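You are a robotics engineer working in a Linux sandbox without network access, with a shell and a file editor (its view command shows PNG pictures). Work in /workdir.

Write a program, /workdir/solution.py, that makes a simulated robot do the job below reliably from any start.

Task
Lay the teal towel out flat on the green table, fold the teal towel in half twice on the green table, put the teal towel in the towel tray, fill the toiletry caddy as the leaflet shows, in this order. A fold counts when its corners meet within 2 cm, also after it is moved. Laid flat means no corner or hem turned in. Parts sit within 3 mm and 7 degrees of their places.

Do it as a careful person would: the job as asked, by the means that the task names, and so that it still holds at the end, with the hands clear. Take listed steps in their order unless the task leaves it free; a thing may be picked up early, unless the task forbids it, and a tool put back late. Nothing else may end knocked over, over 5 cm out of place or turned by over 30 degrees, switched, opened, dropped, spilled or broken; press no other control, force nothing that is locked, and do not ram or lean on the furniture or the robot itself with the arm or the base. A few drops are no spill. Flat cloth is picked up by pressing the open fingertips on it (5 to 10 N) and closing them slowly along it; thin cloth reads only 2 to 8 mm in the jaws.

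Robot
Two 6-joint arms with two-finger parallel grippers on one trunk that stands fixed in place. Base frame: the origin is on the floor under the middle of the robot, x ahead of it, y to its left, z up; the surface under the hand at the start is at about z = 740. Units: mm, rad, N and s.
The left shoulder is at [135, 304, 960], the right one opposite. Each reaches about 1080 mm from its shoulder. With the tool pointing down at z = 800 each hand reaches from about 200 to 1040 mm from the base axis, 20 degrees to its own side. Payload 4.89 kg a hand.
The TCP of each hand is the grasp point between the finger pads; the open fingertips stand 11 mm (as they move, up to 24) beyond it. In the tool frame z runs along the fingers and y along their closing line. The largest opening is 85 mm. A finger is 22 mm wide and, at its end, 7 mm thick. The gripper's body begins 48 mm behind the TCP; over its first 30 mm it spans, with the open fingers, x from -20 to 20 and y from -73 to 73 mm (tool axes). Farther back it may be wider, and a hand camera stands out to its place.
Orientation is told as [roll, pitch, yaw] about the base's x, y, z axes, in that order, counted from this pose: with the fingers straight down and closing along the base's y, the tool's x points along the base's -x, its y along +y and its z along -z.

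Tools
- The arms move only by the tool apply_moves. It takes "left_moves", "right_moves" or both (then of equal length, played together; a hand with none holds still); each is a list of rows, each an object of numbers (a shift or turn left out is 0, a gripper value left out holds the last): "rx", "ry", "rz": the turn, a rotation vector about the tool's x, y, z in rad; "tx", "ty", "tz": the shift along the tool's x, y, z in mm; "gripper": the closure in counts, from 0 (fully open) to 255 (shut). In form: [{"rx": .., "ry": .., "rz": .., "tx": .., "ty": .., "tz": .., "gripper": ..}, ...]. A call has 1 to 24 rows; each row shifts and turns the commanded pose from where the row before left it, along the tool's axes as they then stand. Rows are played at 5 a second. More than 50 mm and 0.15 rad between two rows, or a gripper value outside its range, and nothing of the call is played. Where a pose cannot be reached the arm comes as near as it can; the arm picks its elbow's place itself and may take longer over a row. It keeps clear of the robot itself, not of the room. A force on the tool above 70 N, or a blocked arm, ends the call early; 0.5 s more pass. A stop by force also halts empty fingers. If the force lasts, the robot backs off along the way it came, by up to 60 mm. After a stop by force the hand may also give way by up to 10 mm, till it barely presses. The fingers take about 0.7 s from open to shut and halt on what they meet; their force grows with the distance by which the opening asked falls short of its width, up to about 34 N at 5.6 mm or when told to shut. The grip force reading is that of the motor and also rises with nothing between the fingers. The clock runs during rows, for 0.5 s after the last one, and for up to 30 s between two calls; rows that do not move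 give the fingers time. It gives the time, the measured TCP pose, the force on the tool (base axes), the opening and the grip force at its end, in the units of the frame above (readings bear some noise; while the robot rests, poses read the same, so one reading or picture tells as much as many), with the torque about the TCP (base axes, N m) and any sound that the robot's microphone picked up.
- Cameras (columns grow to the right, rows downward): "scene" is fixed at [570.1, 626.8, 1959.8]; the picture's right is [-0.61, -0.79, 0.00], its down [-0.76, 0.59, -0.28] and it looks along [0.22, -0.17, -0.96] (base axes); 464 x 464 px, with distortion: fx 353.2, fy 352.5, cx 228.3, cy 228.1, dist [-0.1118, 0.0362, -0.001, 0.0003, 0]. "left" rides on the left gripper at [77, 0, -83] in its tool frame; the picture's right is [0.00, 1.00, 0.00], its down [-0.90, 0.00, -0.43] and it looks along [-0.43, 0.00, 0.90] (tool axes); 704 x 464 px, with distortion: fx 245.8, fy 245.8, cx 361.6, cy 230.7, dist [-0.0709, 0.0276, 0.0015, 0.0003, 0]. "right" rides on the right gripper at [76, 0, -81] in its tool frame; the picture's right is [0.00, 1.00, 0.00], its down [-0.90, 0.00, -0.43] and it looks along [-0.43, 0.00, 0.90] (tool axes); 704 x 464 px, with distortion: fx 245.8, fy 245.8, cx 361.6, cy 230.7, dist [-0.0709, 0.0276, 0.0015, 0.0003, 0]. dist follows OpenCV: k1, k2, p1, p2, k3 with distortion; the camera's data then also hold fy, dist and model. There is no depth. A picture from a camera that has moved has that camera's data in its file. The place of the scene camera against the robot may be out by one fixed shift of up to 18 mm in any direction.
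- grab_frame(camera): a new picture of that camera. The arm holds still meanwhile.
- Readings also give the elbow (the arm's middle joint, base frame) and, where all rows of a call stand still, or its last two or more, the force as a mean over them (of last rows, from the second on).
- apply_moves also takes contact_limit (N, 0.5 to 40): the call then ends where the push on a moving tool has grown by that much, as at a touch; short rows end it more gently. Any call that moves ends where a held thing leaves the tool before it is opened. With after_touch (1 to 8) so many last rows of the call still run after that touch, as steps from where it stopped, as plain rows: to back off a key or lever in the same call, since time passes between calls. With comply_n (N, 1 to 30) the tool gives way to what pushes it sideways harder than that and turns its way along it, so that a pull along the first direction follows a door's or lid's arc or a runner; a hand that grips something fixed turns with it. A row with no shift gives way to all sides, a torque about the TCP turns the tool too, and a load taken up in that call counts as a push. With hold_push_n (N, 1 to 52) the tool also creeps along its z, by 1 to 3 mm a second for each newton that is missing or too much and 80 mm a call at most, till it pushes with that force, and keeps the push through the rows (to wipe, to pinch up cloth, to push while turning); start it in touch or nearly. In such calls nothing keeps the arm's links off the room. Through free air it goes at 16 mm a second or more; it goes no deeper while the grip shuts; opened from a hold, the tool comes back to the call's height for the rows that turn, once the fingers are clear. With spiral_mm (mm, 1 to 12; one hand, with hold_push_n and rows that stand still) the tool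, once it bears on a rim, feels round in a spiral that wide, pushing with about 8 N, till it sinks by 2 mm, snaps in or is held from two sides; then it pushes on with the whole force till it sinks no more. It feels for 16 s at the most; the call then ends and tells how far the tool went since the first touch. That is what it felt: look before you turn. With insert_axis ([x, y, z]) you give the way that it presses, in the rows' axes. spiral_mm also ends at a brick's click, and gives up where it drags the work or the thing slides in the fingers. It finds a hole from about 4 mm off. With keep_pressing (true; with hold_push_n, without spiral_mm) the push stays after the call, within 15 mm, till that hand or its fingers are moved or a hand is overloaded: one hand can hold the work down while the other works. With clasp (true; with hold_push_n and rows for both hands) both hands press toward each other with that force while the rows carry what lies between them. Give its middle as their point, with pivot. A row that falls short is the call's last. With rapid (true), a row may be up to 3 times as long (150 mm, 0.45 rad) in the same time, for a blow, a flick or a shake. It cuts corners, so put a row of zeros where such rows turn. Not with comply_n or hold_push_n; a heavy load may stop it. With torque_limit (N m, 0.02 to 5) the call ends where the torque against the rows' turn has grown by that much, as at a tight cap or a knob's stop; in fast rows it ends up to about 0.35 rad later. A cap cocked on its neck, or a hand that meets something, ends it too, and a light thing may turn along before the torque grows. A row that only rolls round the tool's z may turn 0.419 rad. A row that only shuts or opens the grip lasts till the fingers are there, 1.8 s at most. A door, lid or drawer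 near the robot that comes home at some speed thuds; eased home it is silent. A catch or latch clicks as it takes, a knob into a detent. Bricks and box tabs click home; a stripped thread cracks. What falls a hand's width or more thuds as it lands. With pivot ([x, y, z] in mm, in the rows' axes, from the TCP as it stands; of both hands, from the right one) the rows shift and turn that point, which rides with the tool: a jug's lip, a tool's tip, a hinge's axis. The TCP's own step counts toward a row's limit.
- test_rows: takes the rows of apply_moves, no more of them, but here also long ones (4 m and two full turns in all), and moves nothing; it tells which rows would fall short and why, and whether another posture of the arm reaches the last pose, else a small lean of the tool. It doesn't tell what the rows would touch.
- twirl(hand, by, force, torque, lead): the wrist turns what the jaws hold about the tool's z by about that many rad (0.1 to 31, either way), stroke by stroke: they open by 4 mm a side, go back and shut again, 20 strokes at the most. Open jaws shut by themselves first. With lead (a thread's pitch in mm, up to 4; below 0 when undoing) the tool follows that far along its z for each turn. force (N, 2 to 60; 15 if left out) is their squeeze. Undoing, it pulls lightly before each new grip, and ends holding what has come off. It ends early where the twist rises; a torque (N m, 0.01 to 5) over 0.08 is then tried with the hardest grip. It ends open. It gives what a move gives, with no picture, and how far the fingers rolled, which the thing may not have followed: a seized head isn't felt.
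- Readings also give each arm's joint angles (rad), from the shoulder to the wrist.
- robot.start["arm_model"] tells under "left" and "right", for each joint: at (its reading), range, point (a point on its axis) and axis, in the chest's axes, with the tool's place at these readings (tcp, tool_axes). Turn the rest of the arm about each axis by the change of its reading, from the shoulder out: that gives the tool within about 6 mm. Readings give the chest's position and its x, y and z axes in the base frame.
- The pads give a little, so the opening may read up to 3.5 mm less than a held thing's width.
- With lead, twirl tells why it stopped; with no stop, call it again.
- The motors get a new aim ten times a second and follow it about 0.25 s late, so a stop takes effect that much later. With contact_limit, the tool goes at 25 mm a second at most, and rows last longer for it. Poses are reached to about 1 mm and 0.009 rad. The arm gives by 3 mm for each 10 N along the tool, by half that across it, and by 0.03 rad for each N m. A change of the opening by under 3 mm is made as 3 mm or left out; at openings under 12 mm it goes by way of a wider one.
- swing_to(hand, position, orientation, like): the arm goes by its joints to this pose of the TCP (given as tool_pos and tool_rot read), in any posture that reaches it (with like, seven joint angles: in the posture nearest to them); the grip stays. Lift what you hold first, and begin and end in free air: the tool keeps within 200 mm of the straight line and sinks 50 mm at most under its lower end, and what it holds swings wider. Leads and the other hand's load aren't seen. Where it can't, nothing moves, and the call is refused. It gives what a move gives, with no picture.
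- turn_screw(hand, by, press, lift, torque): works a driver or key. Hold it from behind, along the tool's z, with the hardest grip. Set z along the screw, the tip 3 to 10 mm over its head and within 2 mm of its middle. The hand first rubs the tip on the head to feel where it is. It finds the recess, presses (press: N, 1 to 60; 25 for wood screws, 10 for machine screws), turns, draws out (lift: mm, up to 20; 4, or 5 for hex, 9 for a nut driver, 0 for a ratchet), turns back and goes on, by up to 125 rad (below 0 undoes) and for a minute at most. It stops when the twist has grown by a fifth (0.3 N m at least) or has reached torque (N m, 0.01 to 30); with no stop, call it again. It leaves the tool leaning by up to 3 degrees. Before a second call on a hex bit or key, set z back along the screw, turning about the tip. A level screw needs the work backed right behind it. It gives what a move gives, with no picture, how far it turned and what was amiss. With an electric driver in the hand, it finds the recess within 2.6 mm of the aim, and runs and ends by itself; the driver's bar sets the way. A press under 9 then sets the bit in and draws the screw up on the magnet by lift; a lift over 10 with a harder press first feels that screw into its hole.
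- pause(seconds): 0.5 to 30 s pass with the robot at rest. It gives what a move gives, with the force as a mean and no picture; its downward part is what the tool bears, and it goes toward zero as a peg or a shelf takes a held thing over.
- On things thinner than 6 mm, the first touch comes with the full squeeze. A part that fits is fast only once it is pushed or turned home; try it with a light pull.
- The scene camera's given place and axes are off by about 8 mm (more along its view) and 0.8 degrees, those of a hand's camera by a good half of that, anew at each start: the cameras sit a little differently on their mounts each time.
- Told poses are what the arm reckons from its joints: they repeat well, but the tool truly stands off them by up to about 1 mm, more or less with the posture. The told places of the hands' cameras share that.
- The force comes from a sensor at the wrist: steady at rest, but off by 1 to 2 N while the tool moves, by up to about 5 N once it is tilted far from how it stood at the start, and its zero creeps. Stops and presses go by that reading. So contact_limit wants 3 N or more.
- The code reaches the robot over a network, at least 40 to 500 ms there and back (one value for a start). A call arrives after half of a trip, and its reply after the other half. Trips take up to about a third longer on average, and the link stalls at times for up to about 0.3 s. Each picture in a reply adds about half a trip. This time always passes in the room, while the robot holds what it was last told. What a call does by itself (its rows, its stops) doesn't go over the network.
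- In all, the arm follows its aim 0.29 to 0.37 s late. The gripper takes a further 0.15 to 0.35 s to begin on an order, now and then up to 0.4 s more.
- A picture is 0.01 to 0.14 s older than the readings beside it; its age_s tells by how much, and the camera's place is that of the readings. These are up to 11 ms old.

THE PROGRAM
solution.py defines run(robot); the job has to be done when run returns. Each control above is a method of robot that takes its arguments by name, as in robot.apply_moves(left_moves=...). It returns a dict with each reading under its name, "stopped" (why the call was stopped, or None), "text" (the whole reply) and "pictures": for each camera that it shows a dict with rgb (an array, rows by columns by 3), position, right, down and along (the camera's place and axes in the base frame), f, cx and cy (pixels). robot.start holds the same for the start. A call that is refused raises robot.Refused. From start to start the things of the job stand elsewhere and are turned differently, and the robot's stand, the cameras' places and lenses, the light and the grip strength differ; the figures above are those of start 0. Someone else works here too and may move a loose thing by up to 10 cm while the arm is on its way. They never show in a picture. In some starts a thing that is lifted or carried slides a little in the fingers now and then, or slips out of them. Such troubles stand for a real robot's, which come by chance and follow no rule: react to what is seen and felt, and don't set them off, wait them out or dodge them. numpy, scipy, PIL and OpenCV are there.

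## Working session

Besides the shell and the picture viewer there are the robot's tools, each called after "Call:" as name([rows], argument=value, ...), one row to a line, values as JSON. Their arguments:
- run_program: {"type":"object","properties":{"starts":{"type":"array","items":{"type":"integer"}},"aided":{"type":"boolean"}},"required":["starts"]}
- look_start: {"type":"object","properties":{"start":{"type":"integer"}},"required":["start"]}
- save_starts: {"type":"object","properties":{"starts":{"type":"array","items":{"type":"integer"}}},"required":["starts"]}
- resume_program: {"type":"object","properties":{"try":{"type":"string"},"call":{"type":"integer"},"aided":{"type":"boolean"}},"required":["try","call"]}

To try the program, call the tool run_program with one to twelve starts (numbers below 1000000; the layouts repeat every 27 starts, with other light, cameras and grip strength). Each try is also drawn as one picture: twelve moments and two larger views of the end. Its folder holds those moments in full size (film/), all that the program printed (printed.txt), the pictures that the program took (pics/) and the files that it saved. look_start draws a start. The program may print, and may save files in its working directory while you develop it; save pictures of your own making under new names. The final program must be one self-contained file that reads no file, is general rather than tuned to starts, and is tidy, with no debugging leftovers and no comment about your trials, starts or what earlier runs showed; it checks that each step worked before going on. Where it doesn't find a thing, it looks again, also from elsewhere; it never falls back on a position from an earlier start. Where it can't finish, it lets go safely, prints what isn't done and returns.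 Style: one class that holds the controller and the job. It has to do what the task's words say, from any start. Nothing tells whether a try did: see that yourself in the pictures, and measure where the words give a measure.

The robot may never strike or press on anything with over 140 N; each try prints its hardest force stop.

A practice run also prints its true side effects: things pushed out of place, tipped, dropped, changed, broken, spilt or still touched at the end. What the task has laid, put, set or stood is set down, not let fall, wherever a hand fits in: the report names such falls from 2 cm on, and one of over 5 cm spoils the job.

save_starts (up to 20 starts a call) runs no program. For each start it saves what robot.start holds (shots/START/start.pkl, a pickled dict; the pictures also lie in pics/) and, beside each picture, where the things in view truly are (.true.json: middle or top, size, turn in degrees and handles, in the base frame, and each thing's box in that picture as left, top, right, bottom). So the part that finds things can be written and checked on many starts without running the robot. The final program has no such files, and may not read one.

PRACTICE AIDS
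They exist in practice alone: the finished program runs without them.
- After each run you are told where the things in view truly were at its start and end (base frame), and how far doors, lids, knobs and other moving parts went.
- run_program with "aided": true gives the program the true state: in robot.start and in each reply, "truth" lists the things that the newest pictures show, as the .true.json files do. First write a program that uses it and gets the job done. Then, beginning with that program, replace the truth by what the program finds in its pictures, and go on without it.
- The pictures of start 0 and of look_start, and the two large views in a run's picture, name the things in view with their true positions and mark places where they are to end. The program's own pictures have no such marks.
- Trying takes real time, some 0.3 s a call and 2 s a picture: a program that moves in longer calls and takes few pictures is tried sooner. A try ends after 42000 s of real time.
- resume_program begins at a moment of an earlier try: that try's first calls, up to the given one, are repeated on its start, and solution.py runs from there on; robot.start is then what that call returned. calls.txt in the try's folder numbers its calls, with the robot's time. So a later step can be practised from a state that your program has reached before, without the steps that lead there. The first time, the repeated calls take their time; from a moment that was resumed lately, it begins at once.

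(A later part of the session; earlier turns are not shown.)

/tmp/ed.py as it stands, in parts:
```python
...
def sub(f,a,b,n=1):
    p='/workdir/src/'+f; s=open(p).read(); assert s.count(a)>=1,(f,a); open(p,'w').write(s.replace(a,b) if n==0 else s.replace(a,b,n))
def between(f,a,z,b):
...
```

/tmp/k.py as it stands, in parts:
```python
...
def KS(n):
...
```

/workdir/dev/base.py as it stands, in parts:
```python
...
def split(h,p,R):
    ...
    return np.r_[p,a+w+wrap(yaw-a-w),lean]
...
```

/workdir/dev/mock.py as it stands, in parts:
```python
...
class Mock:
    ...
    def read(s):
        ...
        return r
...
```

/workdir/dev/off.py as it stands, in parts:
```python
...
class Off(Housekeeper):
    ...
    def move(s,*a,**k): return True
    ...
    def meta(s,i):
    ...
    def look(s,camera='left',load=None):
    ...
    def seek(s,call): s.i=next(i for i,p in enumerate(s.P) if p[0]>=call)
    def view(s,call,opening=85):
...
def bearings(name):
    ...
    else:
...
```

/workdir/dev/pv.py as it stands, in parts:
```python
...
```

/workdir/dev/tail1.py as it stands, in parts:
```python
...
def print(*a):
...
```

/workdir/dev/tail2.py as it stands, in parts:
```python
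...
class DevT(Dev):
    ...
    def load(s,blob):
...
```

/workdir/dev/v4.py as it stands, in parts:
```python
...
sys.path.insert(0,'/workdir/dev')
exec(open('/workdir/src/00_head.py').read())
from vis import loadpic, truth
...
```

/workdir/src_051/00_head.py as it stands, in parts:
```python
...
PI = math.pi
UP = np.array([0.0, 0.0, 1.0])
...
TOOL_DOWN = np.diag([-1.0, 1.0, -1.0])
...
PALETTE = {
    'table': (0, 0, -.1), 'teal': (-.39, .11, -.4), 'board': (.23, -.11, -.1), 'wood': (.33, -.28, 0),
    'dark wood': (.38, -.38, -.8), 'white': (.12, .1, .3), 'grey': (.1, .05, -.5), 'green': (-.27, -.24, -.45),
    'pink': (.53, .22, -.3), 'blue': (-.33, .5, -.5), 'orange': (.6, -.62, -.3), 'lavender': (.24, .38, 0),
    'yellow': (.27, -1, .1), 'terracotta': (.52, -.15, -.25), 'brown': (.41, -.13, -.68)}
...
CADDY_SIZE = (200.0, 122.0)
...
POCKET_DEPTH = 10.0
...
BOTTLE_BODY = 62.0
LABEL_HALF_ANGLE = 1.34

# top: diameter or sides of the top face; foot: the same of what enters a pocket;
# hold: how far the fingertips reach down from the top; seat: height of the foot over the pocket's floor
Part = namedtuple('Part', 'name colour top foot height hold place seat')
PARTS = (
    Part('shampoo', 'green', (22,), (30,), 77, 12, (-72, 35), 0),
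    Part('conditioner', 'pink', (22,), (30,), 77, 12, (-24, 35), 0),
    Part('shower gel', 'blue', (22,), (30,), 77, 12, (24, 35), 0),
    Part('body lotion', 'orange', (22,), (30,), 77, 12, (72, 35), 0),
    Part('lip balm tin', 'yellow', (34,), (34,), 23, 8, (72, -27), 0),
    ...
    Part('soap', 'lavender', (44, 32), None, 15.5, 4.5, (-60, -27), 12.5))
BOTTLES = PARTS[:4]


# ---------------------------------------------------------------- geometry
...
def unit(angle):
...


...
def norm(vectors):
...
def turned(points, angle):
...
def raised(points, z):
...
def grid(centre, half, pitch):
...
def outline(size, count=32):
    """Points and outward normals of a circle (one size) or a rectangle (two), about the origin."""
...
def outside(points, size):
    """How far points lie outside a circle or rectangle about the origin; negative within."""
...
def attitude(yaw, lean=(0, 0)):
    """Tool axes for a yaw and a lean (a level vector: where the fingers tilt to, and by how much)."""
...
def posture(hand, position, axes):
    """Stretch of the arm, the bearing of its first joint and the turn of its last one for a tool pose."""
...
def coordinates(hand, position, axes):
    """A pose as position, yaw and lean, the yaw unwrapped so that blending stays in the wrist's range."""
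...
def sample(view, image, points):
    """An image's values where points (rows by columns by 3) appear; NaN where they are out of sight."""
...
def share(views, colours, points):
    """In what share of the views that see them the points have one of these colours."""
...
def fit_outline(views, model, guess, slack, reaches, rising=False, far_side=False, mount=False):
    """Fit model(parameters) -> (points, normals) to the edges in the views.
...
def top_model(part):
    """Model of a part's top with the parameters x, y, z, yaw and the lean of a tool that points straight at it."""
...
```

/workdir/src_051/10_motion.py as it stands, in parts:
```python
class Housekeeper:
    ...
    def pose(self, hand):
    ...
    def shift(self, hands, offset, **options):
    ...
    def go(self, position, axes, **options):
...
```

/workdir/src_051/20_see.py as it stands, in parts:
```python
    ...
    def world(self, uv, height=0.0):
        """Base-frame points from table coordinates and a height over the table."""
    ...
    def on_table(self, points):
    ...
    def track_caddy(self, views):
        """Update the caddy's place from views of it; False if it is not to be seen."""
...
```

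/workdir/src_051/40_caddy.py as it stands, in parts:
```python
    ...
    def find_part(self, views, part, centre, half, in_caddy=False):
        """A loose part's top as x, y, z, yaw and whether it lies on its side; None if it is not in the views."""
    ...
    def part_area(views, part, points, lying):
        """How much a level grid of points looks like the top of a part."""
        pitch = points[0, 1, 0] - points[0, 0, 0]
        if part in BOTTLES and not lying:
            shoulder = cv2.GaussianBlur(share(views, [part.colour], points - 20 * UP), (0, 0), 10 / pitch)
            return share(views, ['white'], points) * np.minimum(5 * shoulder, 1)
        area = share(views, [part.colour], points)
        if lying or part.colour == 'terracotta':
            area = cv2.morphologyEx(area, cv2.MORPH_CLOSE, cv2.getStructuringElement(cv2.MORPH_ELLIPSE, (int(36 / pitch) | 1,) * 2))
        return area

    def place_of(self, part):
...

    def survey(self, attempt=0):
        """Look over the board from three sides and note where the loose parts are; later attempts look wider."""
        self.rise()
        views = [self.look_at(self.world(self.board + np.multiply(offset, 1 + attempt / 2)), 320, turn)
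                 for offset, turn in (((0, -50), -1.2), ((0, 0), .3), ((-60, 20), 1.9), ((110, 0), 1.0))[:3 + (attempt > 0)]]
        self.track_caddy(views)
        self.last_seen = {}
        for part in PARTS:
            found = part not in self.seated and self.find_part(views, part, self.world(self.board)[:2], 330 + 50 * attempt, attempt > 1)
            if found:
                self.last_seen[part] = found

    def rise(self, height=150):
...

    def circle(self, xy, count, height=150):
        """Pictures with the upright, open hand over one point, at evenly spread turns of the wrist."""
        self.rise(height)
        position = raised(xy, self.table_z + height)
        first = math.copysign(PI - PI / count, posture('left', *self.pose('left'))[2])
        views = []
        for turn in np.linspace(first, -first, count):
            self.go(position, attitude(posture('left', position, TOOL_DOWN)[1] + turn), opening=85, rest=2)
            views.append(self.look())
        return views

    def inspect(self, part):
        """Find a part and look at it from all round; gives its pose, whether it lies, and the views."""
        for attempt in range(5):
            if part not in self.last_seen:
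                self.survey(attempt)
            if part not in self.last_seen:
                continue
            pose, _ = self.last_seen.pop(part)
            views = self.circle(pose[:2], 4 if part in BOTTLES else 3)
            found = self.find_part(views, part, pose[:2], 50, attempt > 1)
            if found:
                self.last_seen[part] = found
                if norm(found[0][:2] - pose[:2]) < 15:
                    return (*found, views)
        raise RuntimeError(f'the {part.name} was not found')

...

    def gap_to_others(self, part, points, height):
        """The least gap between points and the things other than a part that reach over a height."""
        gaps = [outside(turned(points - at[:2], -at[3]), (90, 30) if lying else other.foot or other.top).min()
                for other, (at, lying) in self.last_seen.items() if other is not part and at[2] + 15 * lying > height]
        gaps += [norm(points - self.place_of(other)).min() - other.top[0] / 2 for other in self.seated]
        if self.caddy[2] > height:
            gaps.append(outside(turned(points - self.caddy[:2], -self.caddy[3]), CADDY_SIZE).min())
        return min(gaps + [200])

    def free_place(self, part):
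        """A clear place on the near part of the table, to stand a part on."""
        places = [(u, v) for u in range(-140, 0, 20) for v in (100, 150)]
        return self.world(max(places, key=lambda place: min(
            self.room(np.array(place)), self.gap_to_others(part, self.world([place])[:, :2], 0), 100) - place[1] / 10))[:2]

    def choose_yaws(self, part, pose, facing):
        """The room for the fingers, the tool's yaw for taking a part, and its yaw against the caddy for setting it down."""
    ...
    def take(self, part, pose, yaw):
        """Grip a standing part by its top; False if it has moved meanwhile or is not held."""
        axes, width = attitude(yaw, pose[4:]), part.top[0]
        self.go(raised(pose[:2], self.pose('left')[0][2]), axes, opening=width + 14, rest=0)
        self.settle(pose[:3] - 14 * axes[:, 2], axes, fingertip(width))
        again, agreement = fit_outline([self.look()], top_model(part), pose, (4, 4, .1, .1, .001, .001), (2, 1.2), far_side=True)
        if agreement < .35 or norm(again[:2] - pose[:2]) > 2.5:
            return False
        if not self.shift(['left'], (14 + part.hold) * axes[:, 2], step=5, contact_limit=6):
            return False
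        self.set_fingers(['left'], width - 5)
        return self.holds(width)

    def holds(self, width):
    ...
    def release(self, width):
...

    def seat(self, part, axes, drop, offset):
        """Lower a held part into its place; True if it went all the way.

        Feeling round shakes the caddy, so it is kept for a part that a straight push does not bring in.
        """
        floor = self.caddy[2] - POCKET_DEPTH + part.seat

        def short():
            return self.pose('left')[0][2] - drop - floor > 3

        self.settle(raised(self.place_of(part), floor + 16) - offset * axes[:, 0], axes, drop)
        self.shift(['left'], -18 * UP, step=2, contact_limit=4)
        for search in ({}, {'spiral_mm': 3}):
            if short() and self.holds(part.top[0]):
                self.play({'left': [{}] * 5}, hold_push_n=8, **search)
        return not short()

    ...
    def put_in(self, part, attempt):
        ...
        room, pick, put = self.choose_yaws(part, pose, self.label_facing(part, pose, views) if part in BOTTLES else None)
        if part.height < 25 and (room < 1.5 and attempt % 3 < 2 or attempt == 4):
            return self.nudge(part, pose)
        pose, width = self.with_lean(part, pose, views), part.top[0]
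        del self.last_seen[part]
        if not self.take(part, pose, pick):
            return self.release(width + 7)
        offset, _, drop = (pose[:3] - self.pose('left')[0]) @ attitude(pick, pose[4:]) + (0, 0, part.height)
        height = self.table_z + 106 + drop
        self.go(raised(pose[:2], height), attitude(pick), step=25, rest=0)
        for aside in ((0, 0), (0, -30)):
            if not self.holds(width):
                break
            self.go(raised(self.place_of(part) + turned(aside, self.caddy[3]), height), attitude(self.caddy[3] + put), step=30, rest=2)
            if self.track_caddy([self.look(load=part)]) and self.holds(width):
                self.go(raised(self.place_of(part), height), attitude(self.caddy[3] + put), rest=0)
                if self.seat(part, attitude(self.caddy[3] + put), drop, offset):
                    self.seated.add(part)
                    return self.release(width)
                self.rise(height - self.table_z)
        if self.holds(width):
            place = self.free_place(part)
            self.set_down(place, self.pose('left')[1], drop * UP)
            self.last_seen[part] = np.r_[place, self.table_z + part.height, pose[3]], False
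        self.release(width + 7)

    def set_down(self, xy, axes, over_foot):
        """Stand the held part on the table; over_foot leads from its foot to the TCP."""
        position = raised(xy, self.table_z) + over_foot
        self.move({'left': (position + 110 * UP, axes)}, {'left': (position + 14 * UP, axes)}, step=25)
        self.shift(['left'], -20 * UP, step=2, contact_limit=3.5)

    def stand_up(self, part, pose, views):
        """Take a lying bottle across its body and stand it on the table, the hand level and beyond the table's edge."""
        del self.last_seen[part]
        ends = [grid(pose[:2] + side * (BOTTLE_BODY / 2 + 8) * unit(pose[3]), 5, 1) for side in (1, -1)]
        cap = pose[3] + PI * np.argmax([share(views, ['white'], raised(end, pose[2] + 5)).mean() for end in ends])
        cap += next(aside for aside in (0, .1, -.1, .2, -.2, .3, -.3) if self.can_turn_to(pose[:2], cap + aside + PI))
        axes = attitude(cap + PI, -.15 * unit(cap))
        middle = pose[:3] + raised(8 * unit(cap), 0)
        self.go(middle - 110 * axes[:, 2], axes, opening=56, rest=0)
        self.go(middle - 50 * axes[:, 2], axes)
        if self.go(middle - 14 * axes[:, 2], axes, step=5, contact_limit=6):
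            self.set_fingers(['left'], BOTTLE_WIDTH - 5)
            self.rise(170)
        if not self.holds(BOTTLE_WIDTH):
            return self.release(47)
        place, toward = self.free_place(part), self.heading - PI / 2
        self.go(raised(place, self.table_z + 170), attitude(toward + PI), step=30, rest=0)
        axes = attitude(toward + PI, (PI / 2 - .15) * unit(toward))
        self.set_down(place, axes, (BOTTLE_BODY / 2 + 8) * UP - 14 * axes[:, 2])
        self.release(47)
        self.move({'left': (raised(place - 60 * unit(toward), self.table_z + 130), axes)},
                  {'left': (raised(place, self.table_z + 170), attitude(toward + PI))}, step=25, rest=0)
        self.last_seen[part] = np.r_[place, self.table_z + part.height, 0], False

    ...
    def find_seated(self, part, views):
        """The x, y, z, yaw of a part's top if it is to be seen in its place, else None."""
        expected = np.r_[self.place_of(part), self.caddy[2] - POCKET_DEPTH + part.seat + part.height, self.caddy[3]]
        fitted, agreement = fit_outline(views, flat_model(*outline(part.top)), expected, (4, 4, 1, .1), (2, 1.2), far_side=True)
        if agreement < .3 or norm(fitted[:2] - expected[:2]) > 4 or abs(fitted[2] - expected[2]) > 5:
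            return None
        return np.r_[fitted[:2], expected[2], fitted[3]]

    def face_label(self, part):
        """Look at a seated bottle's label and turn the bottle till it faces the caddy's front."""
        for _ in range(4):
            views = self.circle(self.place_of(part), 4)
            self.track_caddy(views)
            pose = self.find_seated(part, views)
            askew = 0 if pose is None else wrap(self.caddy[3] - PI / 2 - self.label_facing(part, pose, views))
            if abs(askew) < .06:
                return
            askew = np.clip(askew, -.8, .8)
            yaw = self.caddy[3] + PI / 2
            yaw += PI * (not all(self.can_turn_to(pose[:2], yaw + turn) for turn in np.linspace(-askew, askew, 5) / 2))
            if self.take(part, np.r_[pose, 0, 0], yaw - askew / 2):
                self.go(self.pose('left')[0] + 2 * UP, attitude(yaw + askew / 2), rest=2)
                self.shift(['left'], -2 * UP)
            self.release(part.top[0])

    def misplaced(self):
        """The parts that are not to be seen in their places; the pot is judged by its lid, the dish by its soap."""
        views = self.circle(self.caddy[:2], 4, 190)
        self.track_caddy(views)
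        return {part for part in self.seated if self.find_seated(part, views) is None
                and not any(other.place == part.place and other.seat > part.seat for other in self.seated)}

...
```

View /tmp/a.png

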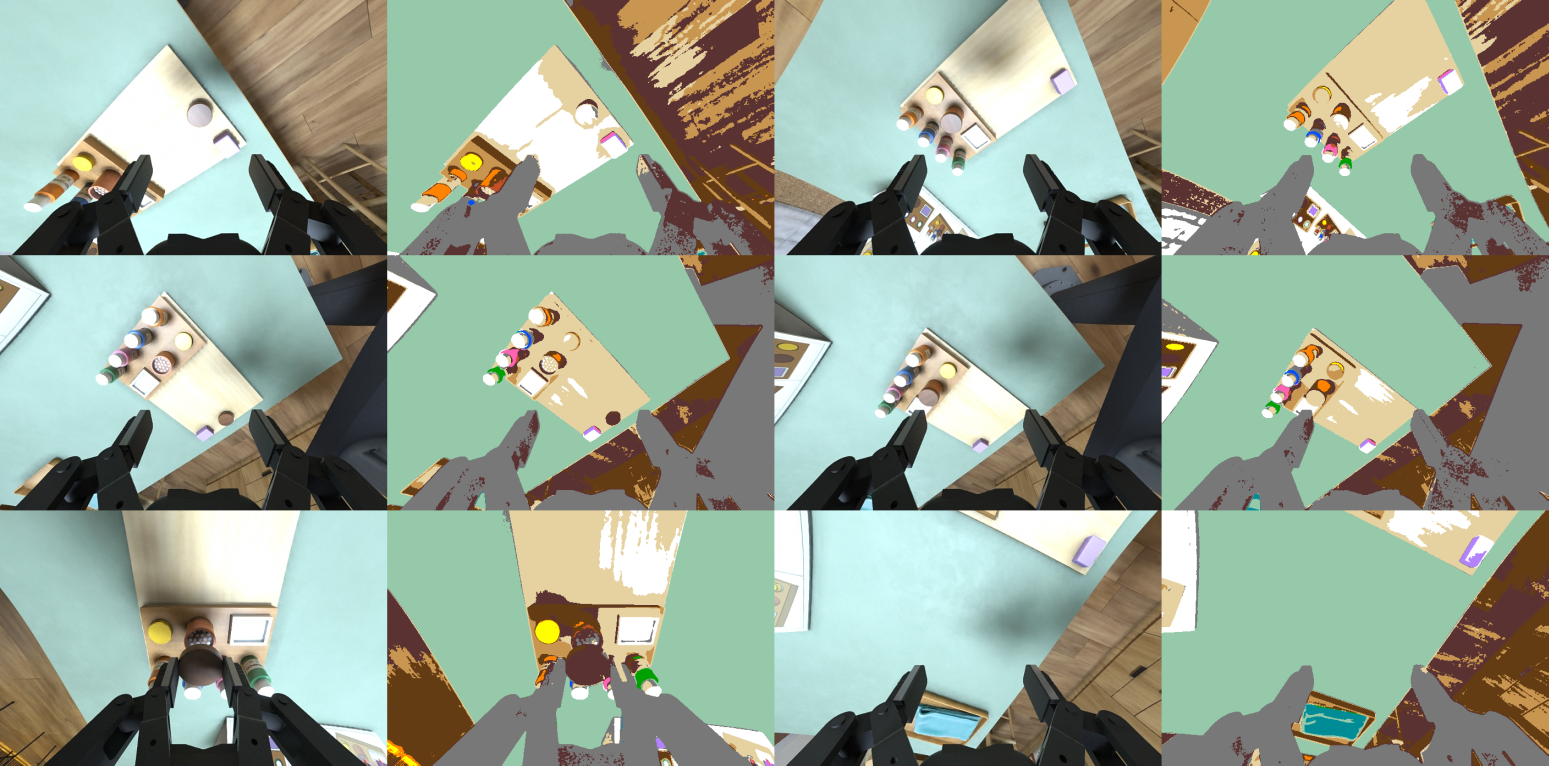

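```bash
cd /workdir; cat > /tmp/e5.py <<'E'
exec(open('/tmp/ed.py').read())
f='40_caddy.py'
sub(f,'''looks like the top of a part."""''','''looks like the top of a part; views in which glare whitens them count less."""''')
sub(f,'''        area = share(views, [part.colour], points)
''','''        area = share(views, [part.colour], points) / (1 - .9 * share(views, {'white'} - {part.colour}, points))
''')
sub(f,'later attempts look wider."""','later attempts look wider and aslant."""')
sub(f,"1 + attempt / 2)), 320, turn)","1 + attempt / 2)), 320, turn, .5 * (attempt % 2))")
between(f,'    def circle(self','    def inspect(','''    def circle(self, point, count, height=150, lean=0.0):
        """Pictures with the open hand over a point, at evenly spread turns of the wrist; a lean gets round glare."""
        self.rise(height)
        position = raised(point[:2], self.table_z + height)
        first = math.copysign(PI - PI / count, posture('left', *self.pose('left'))[2])
        views = []
        for yaw in posture('left', position, TOOL_DOWN)[1] + np.linspace(first, -first, count):
            aside = raised((position[2] - point[2]) * math.tan(lean) * unit(yaw), 0)
            self.go(position - aside, attitude(yaw, .3 * lean * unit(yaw)), opening=85, rest=2)
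            views.append(self.look())
        self.forget_moved(views)
        return views

    def forget_moved(self, views):
        """Forget the tall parts whose places are in view without them."""
        for part, (at, _) in list(self.last_seen.items()):
            body = raised(grid(at[:2], 15, 3), at[2] - 20)
            if part.height > 30 and share(views, PALETTE, body).mean() > .8 and share(views, [part.colour], body).mean() < .03:
                del self.last_seen[part]

''')
sub(f,"views = self.circle(pose[:2], 4 if part in BOTTLES else 3)","views = self.circle(pose, 4 if part in BOTTLES else 3, lean=.45 * (attempt % 2))")
sub(f,"views = self.circle(self.place_of(part), 4)","views = self.circle(raised(self.place_of(part), 0), 4)")
sub(f,"self.circle(self.caddy[:2], 4, 190)","self.circle(self.caddy, 4, 190)")
E
grep -n "circle(" src/*.py dev/mock.py
```

```text
src/40_caddy.py:64:    def circle(self, xy, count, height=150):
src/40_caddy.py:83:            views = self.circle(pose[:2], 4 if part in BOTTLES else 3)
src/40_caddy.py:279:            views = self.circle(self.place_of(part), 4)
src/40_caddy.py:295:        views = self.circle(self.caddy[:2], 4, 190)
dev/mock.py:68:    k.park('right'); k.circle(k.world((-480,150))[:2],4)
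```

```bash
cd /workdir; cat > /tmp/e5.py <<'E'
exec(open('/tmp/ed.py').read())
f='40_caddy.py'
sub(f,'''looks like the top of a part."""''','''looks like the top of a part; views in which glare whitens them count less."""''')
sub(f,'''        area = share(views, [part.colour], points)
''','''        area = share(views, [part.colour], points) / (1 - .9 * share(views, {'white'} - {part.colour}, points))
''')
sub(f,'later attempts look wider."""','later attempts look wider and aslant."""')
sub(f,"1 + attempt / 2)), 320, turn)","1 + attempt / 2)), 320, turn, .4 * (attempt % 2))")
between(f,'    def circle(self','    def inspect(','''    def circle(self, xy, count, height=150, lean=0.0):
        """Pictures with the open hand over one point, at evenly spread turns of the wrist; a lean gets round glare."""
        self.rise(height)
        position = raised(xy, self.table_z + height)
        first = math.copysign(PI - PI / count, posture('left', *self.pose('left'))[2])
        views = []
        for yaw in posture('left', position, TOOL_DOWN)[1] + np.linspace(first, -first, count):
            self.go(position - raised(200 * lean * unit(yaw), 0), attitude(yaw, lean * unit(yaw)), opening=85, rest=2)
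            views.append(self.look())
        self.forget_moved(views)
        return views

    def forget_moved(self, views):
        """Forget the tall parts whose places are in view without them."""
        for part, (at, _) in list(self.last_seen.items()):
            body = raised(grid(at[:2], 21, 3), at[2] - 20)
            if part in TALL and share(views, PALETTE, body).mean() > .8 and share(views, [part.colour], body).mean() < .03:
                del self.last_seen[part]

''')
sub(f,"views = self.circle(pose[:2], 4 if part in BOTTLES else 3)","views = self.circle(pose[:2], 4 if part in BOTTLES else 3, lean=.25 * (attempt % 2))")
sub('00_head.py','BOTTLES = PARTS[:4]\n','BOTTLES = PARTS[:4]\nTALL = {part for part in PARTS if part.height > 30}\n')
E
python3 /tmp/e5.py
cat > /tmp/s2.py <<'E'
exec(open('/workdir/dev/off.py').read())
k=bearings('051_start116'); L=dict(k.last_seen); print([p[0] for p in k.P[-36:]])
k.seated=set(PARTS[:7])
for calls,half in (((718,720,722),50),((734,736,738),330),((740,742,744),50),((764,766,768),330),((770,772,774,776),330),((778,780,782,784),330),((786,788,790,792),330)):
    V=[k.view(c) for c in calls]
    print(calls,[k.find_part(V,p,L[p][0][:2],half) for p in PARTS[7:]])
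E
python3 /tmp/s2.py; python3 dev/pv.py 051_start116 686 750 4 .55
```

```text
[694, 696, 698, 703, 708, 718, 720, 722, 727, 734, 736, 738, 740, 742, 744, 749, 754, 764, 766, 768, 770, 772, 774, 776, 778, 780, 782, 784, 786, 788, 790, 792, 794, 796, 798, 800]
(718, 720, 722) [(array([478.8, 326.8, 766. ,  -0. ]), False), None]
(734, 736, 738) [(array([478.8, 326.3, 766. ,  -0. ]), False), (array([537.1, 386.5, 755.5,   0.7]), False)]
(740, 742, 744) [(array([478.8, 326.3, 766. ,  -0. ]), False), None]
(764, 766, 768) [None, (array([538.9, 382.9, 755.5,   0.2]), False)]
(770, 772, 774, 776) [None, (array([535.1, 381.8, 764.5,   0.8]), False)]
(778, 780, 782, 784) [None, (array([534.8, 382.3, 764.5,   0.8]), False)]
(786, 788, 790, 792) [None, (array([543.3, 388.8, 764.5,   2.4]), False)]
```

View /tmp/a.png

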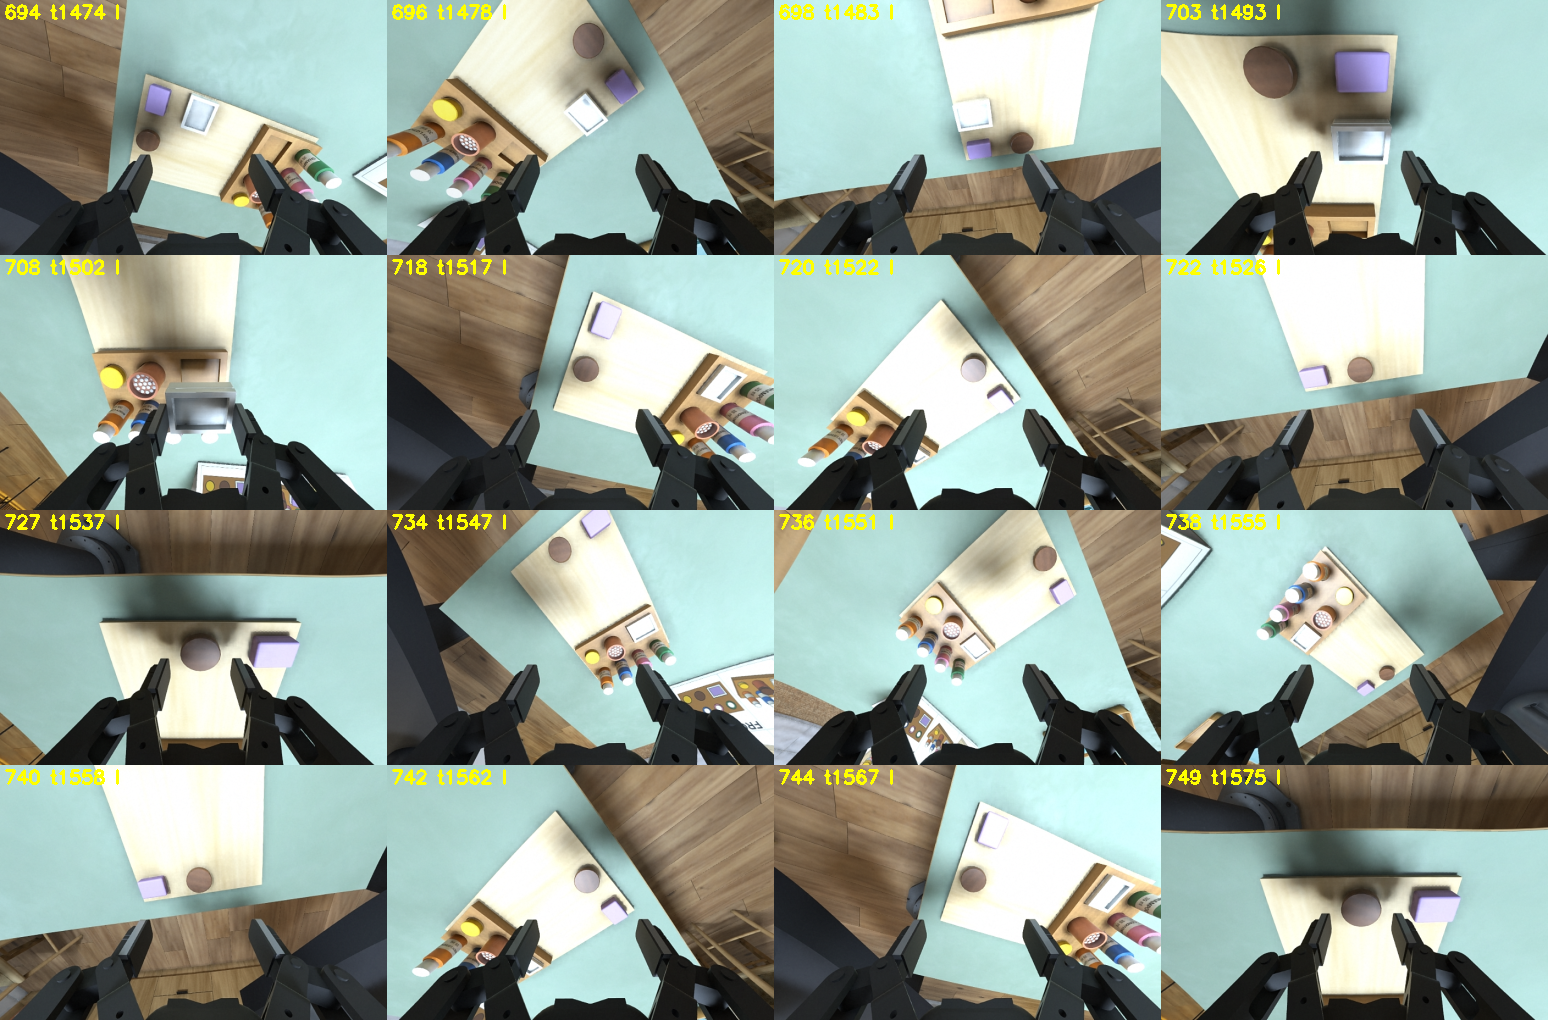

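```bash
cd /workdir; ls shots | tr '\n' ' '; cat > /tmp/s3.py <<'E'
exec(open('/workdir/dev/off.py').read())
NAMES=dict(zip([p.name for p in PARTS],['shampoo bottle','conditioner bottle','shower gel bottle','body lotion bottle','lip balm tin','cotton bud pot','soap dish','pot lid','lavender soap']))
def things(n):
    out={}
    for f in glob.glob(f'/workdir/shots/{n%27}/pics/*.true.json'):
        d=json.load(open(f))
        for t in (d if isinstance(d,list) else d.get('things',d)): out[t['name']]=t
    return out
PALETTE['lavender']=(.26,.28,0)
if sys.argv[1]=='plain':
    _s=share
    def share(v,c,p): return _s(v,c,p)*(not isinstance(c,set))
for d in sorted(glob.glob('/workdir/runs/051_*')+glob.glob('/workdir/runs/049_*')):
    name=d.split('/')[-1]; k=bearings(name); T=things(int(name.split('start')[1]))
    M=[k.meta(i) for i in range(len(k.P))]
    first=[i for i,p in enumerate(k.P) if 'left' in p[2]][8]
    starts=[i for i in range(len(M)-2) if all(norm(M[i+j]['position']-M[first+j]['position'])<8 for j in range(3))]
    for i in starts[:2]:
        k.i=i; V=[k.look() for _ in range(3)]; out=[]
        for p in PARTS[4:]:
            f=k.find_part(V,p,k.world(k.board)[:2],330); t=T[NAMES[p.name]]
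            e=None if f is None else norm(f[0][:2]-t['centre'][:2])
            if e is None or e>3.5: out.append((p.name,e and round(e),f and f[0][2].round()))
        if out: print(name,k.P[i][0],out,flush=True)
    if name=='051_start116':
        for calls,half in (((718,720,722),50),((734,736,738),330),((740,742,744),50),((764,766,768),330),((770,772,774,776),330),((778,780,782,784),330),((786,788,790,792),330)):
            print(calls,k.find_part([k.view(c) for c in calls],PARTS[8],np.array([535,383]),half))
E
export OMP_NUM_THREADS=1; python3 /tmp/s3.py plain > /tmp/o1.txt 2>&1 & python3 /tmp/s3.py glare > /tmp/o2.txt 2>&1; wait; cat /tmp/o1.txt; echo; cat /tmp/o2.txt
```

```text
0 1 10 11 12 13 14 15 16 17 18 19 2 20 21 22 23 24 25 26 27 28 29 3 30 31 32 33 34 35 36 37 38 39 4 40 5 54 55 56 57 58 59 6 7 8 9 049_start30 34 [('cotton bud pot', 4, np.float64(790.0)), ('soap', 9, np.float64(764.0))]
049_start30 372 [('cotton bud pot', 4, np.float64(790.0)), ('soap', 8, np.float64(764.0))]
049_start40 34 [('pot lid', None, None), ('soap', 8, np.float64(764.0))]
049_start40 530 [('lip balm tin', 5, np.float64(763.0)), ('pot lid', None, None), ('soap', 4, np.float64(764.0))]
049_start45 34 [('lip balm tin', 5, np.float64(763.0))]
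051_start108 34 [('pot lid', None, None)]
051_start108 218 [('pot lid', None, None)]
051_start109 34 [('lip balm tin', 4, np.float64(763.0))]
051_start112 34 [('lip balm tin', 4, np.float64(763.0))]
051_start112 947 [('soap', 6, np.float64(755.0))]
051_start116 34 [('soap', 10, np.float64(764.0))]
051_start116 380 [('soap', 13, np.float64(755.0))]
(718, 720, 722) None
(734, 736, 738) (array([534.4, 384. , 764.5,   0.8]), False)
(740, 742, 744) (array([534.3, 382.3, 764.5,   0.8]), False)
(764, 766, 768) (array([534.5, 384.2, 764.5,   0.8]), False)
(770, 772, 774, 776) (array([533.6, 375.3, 764.5,   2.4]), False)
(778, 780, 782, 784) (array([523.8, 379.4, 755.5,   2.4]), False)
(786, 788, 790, 792) (array([540.7, 394.9, 755.5,   2.4]), False)

049_start30 34 [('cotton bud pot', 4, np.float64(790.0)), ('soap', 9, np.float64(764.0))]
049_start30 372 [('cotton bud pot', 4, np.float64(790.0)), ('soap', 8, np.float64(764.0))]
049_start33 34 [('soap', 13, np.float64(755.0))]
049_start40 34 [('pot lid', None, None), ('soap', 8, np.float64(764.0))]
049_start40 530 [('lip balm tin', 5, np.float64(763.0)), ('pot lid', None, None), ('soap', 8, np.float64(755.0))]
049_start45 34 [('lip balm tin', 5, np.float64(763.0))]
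051_start108 34 [('pot lid', None, None)]
051_start108 218 [('pot lid', None, None)]
051_start109 34 [('lip balm tin', 4, np.float64(763.0))]
051_start112 34 [('lip balm tin', 4, np.float64(763.0)), ('soap', 13, np.float64(755.0))]
051_start112 947 [('soap', 13, np.float64(755.0))]
051_start116 34 [('soap', 13, np.float64(755.0))]
051_start116 380 [('soap', 13, np.float64(755.0))]
(718, 720, 722) None
(734, 736, 738) (array([534.3, 383.7, 764.5,   0.8]), False)
(740, 742, 744) (array([534.3, 382.3, 764.5,   0.8]), False)
(764, 766, 768) (array([534.2, 384.6, 764.5,   0.8]), False)
(770, 772, 774, 776) (array([535.1, 381.8, 764.5,   0.8]), False)
(778, 780, 782, 784) (array([534.8, 382.3, 764.5,   0.8]), False)
(786, 788, 790, 792) (array([534.8, 382.4, 764.5,   0.8]), False)
051_start118 34 [('soap', 12, np.float64(755.0))]
```

```bash
cd /workdir; cat > /tmp/s4.py <<'E'
exec(open('/tmp/s3.py').read().split("if sys.argv[1]")[0])
C=np.array([(150,200,170),(0,140,150),(230,210,160),(200,150,80),(100,60,20),(255,255,255),(120,120,120),(0,160,0),(255,100,180),(0,80,255),(255,130,0),(180,130,255),(255,255,0),(200,80,40),(90,50,50)],np.uint8)
rows=[]
for name,call,p in (('051_start108',34,7),('049_start40',34,7),('049_start30',34,8),('051_start116',34,8),('051_start112',34,8),('049_start45',34,4)):
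    k=bearings(name); t=things(int(name.split('start')[1]))[NAMES[PARTS[p].name]]; k.seek(call); V=[k.look() for _ in range(3)]
    G=raised(grid(np.array(t['centre'][:2]),55,.5),749+PARTS[p].height)
    rows.append(np.hstack([np.nan_to_num(sample(v,im.astype(np.float32),G)) for v in V for im in (v['rgb'],C[v['label']])])[...,::-1])
    print(name,[np.round(np.nanmean(sample(v,v['tint'],G[95:125,95:125]),(0,1)).astype(float),2).tolist() for v in V])
cv2.imwrite('/tmp/a.png',np.vstack(rows))
E
python3 /tmp/s4.py
```

```text
051_start108 [[0.41, -0.17, -0.82], [nan, nan, nan], [nan, nan, nan]]
049_start40 [[nan, nan, nan], [0.42, -0.17, -0.71], [nan, nan, nan]]
049_start30 [[nan, nan, nan], [0.24, 0.26, -0.11], [0.24, 0.25, -0.1]]
051_start116 [[0.23, 0.09, 0.1], [0.24, 0.12, 0.08], [0.24, 0.22, -0.03]]
051_start112 [[0.24, 0.37, 0.04], [0.24, 0.37, 0.0], [0.24, 0.38, -0.04]]
049_start45 [[0.29, -1.15, -0.06], [nan, nan, nan], [nan, nan, nan]]/tmp/s4.py:8: RuntimeWarning: Mean of empty slice
  print(name,[np.round(np.nanmean(sample(v,v['tint'],G[95:125,95:125]),(0,1)).astype(float),2).tolist() for v in V])
[ WARN:0@4.257] global loadsave.cpp:1063 imwrite_ Unsupported depth image for selected encoder is fallbacked to CV_8U.
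```

View /tmp/a.png

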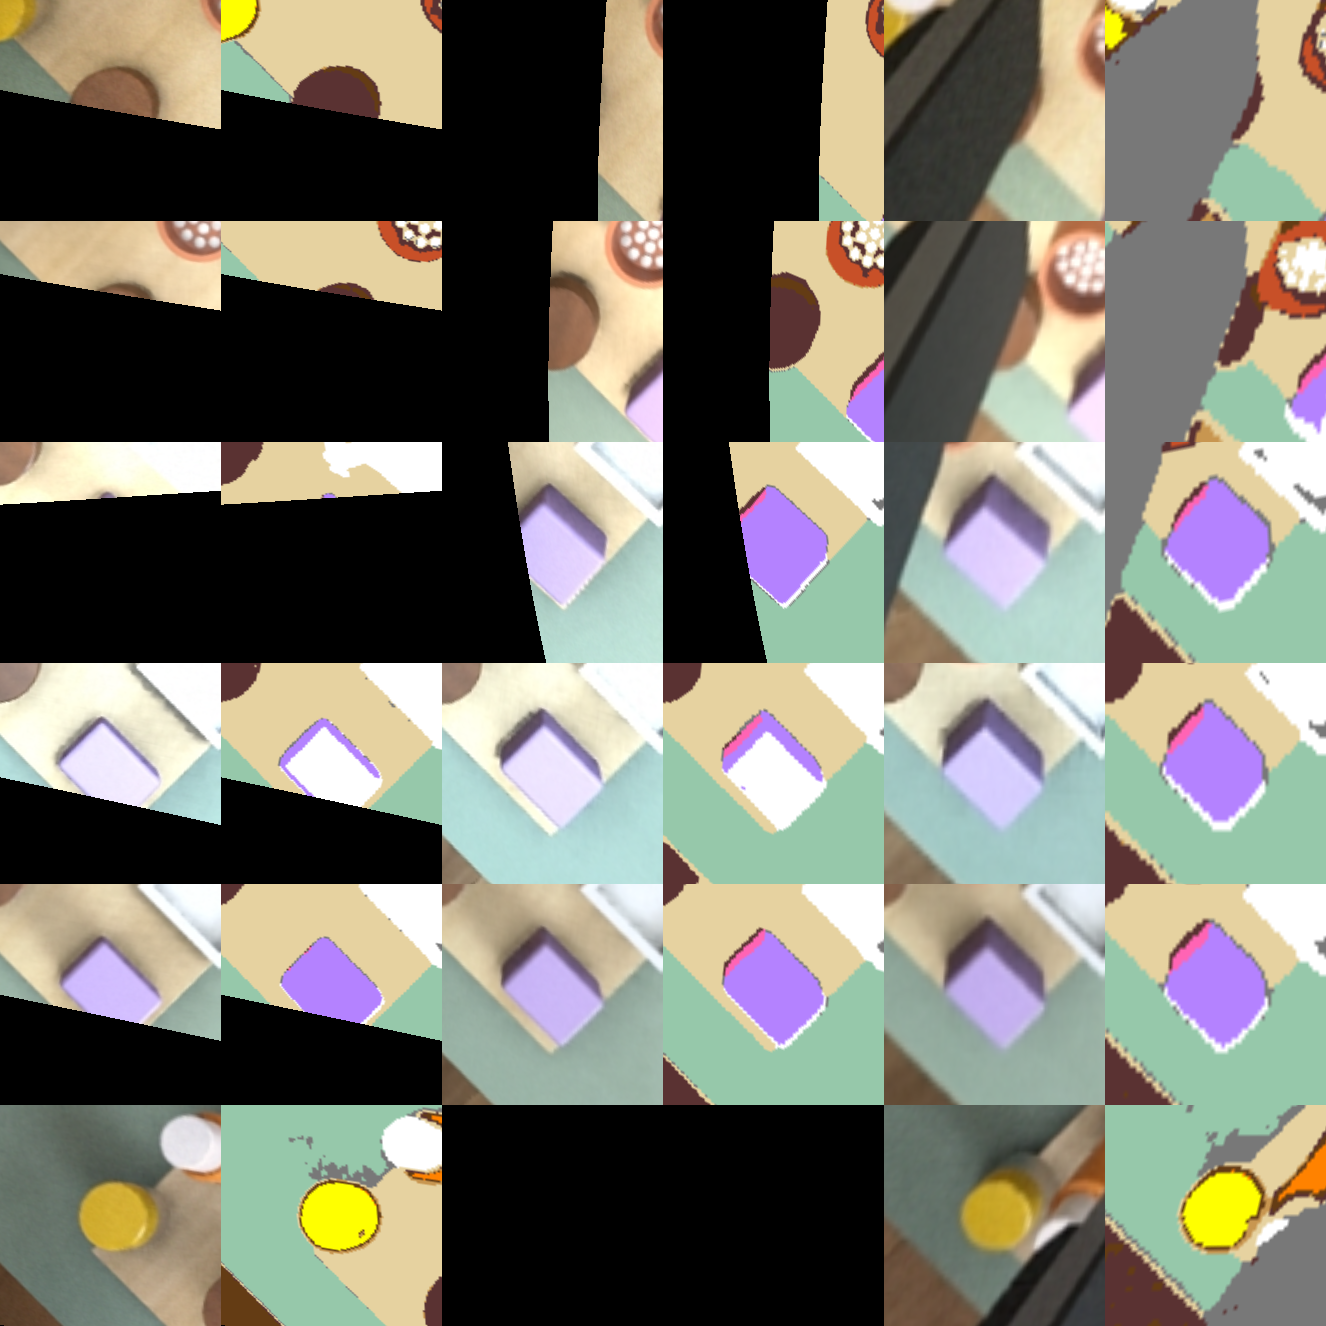

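```bash
cd /workdir; cat > /tmp/e6.py <<'E'
exec(open('/tmp/ed.py').read())
f='40_caddy.py'
sub('00_head.py',"'lavender': (.24, .38, 0)","'lavender': (.26, .28, 0)")
sub('00_head.py',"LABEL_HALF_ANGLE = 1.34\n","LABEL_HALF_ANGLE = 1.34\nOVER_LOW_PARTS = 41.0\nOVER_ALL_PARTS = 106.0\n")
sub(f,"(((0, -50), -1.2), ((0, 0), .3), ((-60, 20), 1.9), ((110, 0), 1.0))","(((0, -100), -1.2), ((0, -60), .3), ((-40, 0), 1.9), ((110, -20), 1.0))")
sub(f,'''        again, agreement = fit_outline([self.look()], top_model(part)''','''        views = [self.look()]
        self.forget_moved(views)
        again, agreement = fit_outline(views, top_model(part)''')
sub(f,'''    def survey(self, attempt=0):''','''    def seated_pose(self, part):
        return np.r_[self.place_of(part), self.caddy[2] - POCKET_DEPTH + part.seat + part.height, self.caddy[3]]

    def survey(self, attempt=0):''')
sub(f,"expected = np.r_[self.place_of(part), self.caddy[2] - POCKET_DEPTH + part.seat + part.height, self.caddy[3]]","expected = self.seated_pose(part)")
between(f,'    def gap_to_others(','    def free_place(','''    def gaps(self, part, points):
        """For each thing on the board other than a part: its top, and how far points lie beside it."""
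        things = [(self.caddy, CADDY_SIZE)] + [(self.seated_pose(other), other.foot or other.top) for other in self.seated]
        things += [(at + (0, 0, 15, 0), (90, 30)) if lying else (at, other.foot or other.top)
                   for other, (at, lying) in self.last_seen.items() if other is not part]
        return [(at[2], outside(turned(points - at[:2], -at[3]), size)) for at, size in things]

    def gap_to_others(self, part, points, height):
        """The least gap between points and the things other than a part that reach over a height."""
        return min([gap.min() for top, gap in self.gaps(part, points) if top > height] + [200])

''')
sub(f,'''    def seat(self, part, axes, drop, offset):''','''    def bring(self, part, drop, xy, yaw):
        """Carry a held part to a point, round the tall things and low over the others; False if it is lost on the way."""
        start, goal = (coordinates('left', *pose)[:4] for pose in (self.pose('left'), (raised(xy, 900), attitude(yaw))))
        along = np.linspace(0, 1, math.ceil(max(norm(goal[:2] - start[:2]) / 16, abs(goal[3] - start[3]) / .14)) + 2)[:, None]
        ways = start[:2] + along * (goal - start)[:2] + np.sin(PI * along) * grid(0, 120, 30).reshape(-1, 1, 2)
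        yaws = start[3] + along * (goal - start)[3]
        body = np.vstack([raised(outline((part.foot or part.top)[::-1], 16)[0], 0),
                          [(x, side * (part.top[0] / 2 + out), part.height - part.hold + up)
                           for x in (-11, 11) for side in (-1, 1) for out, up in ((9, 0), (30, 25))]])
        points = ways[:, :, None] + body[:, :1] * unit(yaws) + body[:, 1:2] * unit(yaws + PI / 2)
        floor = self.table_z + (OVER_LOW_PARTS if TALL <= {part, *self.seated, *self.last_seen} else OVER_ALL_PARTS)
        feet = np.max([np.where(gap < 9, top + 10 - body[:, 2], 0).max(2) for top, gap in self.gaps(part, points)], 0)
        feet = ndimage.maximum_filter1d(np.maximum(feet, floor), 3)
        astray = np.maximum(outside(self.on_table(ways) - (-240, 240), (480, 360)), 0)
        best = (norm(np.gradient(ways, axis=1)) * (feet - floor + 12 + astray)).sum(1).argmin()
        stations = [{'left': (raised(point, foot + drop), attitude(turn))} for point, foot, turn in zip(ways[best], feet[best], yaws[:, 0])]
        return self.move(stations[0], step=15) and self.move(*stations, step=25, rest=2) and self.holds(part.top[0])

    def seat(self, part, axes, drop, offset):''')
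between(f,'''        height = self.table_z + 106 + drop
''','''    def stand_up(''','''        for aside in ((0, 0), (0, -30)):
            if (self.holds(width) and self.bring(part, drop, self.place_of(part) + turned(aside, self.caddy[3]), self.caddy[3] + put)
                    and self.track_caddy([self.look(load=part)]) and self.bring(part, drop, self.place_of(part), self.caddy[3] + put)
                    and self.seat(part, attitude(self.caddy[3] + put), drop, offset)):
                self.seated.add(part)
                return self.release(width)
        place = self.free_place(part)
        if self.holds(width) and self.bring(part, drop, place, pick):
            self.set_down(place, attitude(pick), drop * UP)
            self.last_seen[part] = np.r_[place, self.table_z + part.height, pose[3]], False
        else:
            self.last_seen = {}
        self.release(width + 7)

    def set_down(self, xy, axes, over_foot):
        """Stand the held part on the table below it; over_foot leads from its foot to the TCP."""
        self.go(raised(xy, self.table_z + 14) + over_foot, axes, step=25)
        self.shift(['left'], -20 * UP, step=2, contact_limit=3.5)

''')
sub(f,'''        self.set_down(place, axes, (BOTTLE_BODY / 2 + 8) * UP - 14 * axes[:, 2])
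''','''        over_foot = (BOTTLE_BODY / 2 + 8) * UP - 14 * axes[:, 2]
        self.go(raised(place, self.table_z + 110) + over_foot, axes, step=25, rest=0)
        self.set_down(place, axes, over_foot)
''')
E
python3 /tmp/e6.py
cat > /tmp/b1.py <<'E'
exec(open('/tmp/k.py').read())
NAMES=dict(zip([p.name for p in PARTS],['shampoo bottle','conditioner bottle','shower gel bottle','body lotion bottle','lip balm tin','cotton bud pot','soap dish','pot lid','lavender soap']))
import time
IM=[]
for n in (0,2,9,12,15,22):
    T=things(n); k=KS(n); c=T['toiletry caddy']; k.caddy=np.r_[c['centre'][:2],769,math.radians(c['yaw'])]
    k.last_seen={p:(np.r_[T[m]['centre'][:2],T[m]['foot_top_z'][1],math.radians(T[m]['yaw'])],False) for p,m in zip(PARTS,NAMES.values())}
    im=np.full((500,500,3),255,np.uint8); px=lambda p:(k.on_table(p)+(600,20)).round().astype(np.int32)
    cv2.polylines(im,[px(k.caddy[:2]+turned(np.array([(-1,-1),(1,-1),(1,1),(-1,1)])*CADDY_SIZE/2,k.caddy[3]))],True,(0,0,0))
    for p,(at,_) in k.last_seen.items(): cv2.circle(im,px(at).tolist(),int((p.foot or p.top)[0]/2),(0,0,0) if p in TALL else (180,180,180))
    k.holds=lambda w:True; out=[]
    for i,p in enumerate(PARTS):
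        pose=k.last_seen[p][0]; room,pick,put=k.choose_yaws(p,pose,pose[3]-PI/2 if p in BOTTLES else None); del k.last_seen[p]
        k.reading={'left_tool_pos':pose[:3]+(0,0,24-p.hold),'left_tool_rot':[0,0,pick]}; S=[]; k.move=lambda *s,**o:S.append(s) or True
        t=time.time(); k.bring(p,0,k.place_of(p),k.caddy[3]+put); t=time.time()-t; P=np.array([s['left'][0] for s in S[1]]); k.seated.add(p)
        col=[(0,160,0),(200,0,255),(255,0,0),(0,140,255),(0,200,200),(40,80,200),(120,120,120),(0,0,100),(255,100,180)][i]
        cv2.polylines(im,[px(P)],False,col)
        for q in P: cv2.circle(im,px(q).tolist(),int(1+(q[2]-781)/12),col,-1)
        out.append('%d/%d/%d'%(len(P),P[:,2].mean()-740,P[:,2].max()-740))
    print(n,*out,'%.2f'%t); IM.append(im)
cv2.imwrite('/tmp/a.png',np.vstack([np.hstack(IM[:3]),np.hstack(IM[3:])]))
E
python3 /tmp/b1.py
```

```text
0 12/41/41 15/41/41 12/41/41 16/41/41 17/41/41 11/41/41 12/41/41 17/58/79 17/45/53 0.01
2 23/41/41 37/41/41 23/41/41 17/41/41 21/48/66 16/44/52 23/52/79 22/50/79 26/63/106 0.02
9 19/41/41 22/41/42 14/41/41 26/41/41 14/41/41 14/41/41 20/41/41 19/51/79 24/45/53 0.02
12 25/41/41 21/41/41 25/41/41 18/41/41 24/47/66 16/51/74 17/57/106 20/72/106 21/57/95 0.01
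15 15/41/41 17/41/41 21/41/41 17/41/41 17/41/41 13/41/41 14/41/41 18/60/79 19/44/53 0.01
22 27/41/41 13/41/41 27/41/41 31/41/41 22/47/69 17/44/52 18/69/106 22/71/106 23/70/106 0.02
```

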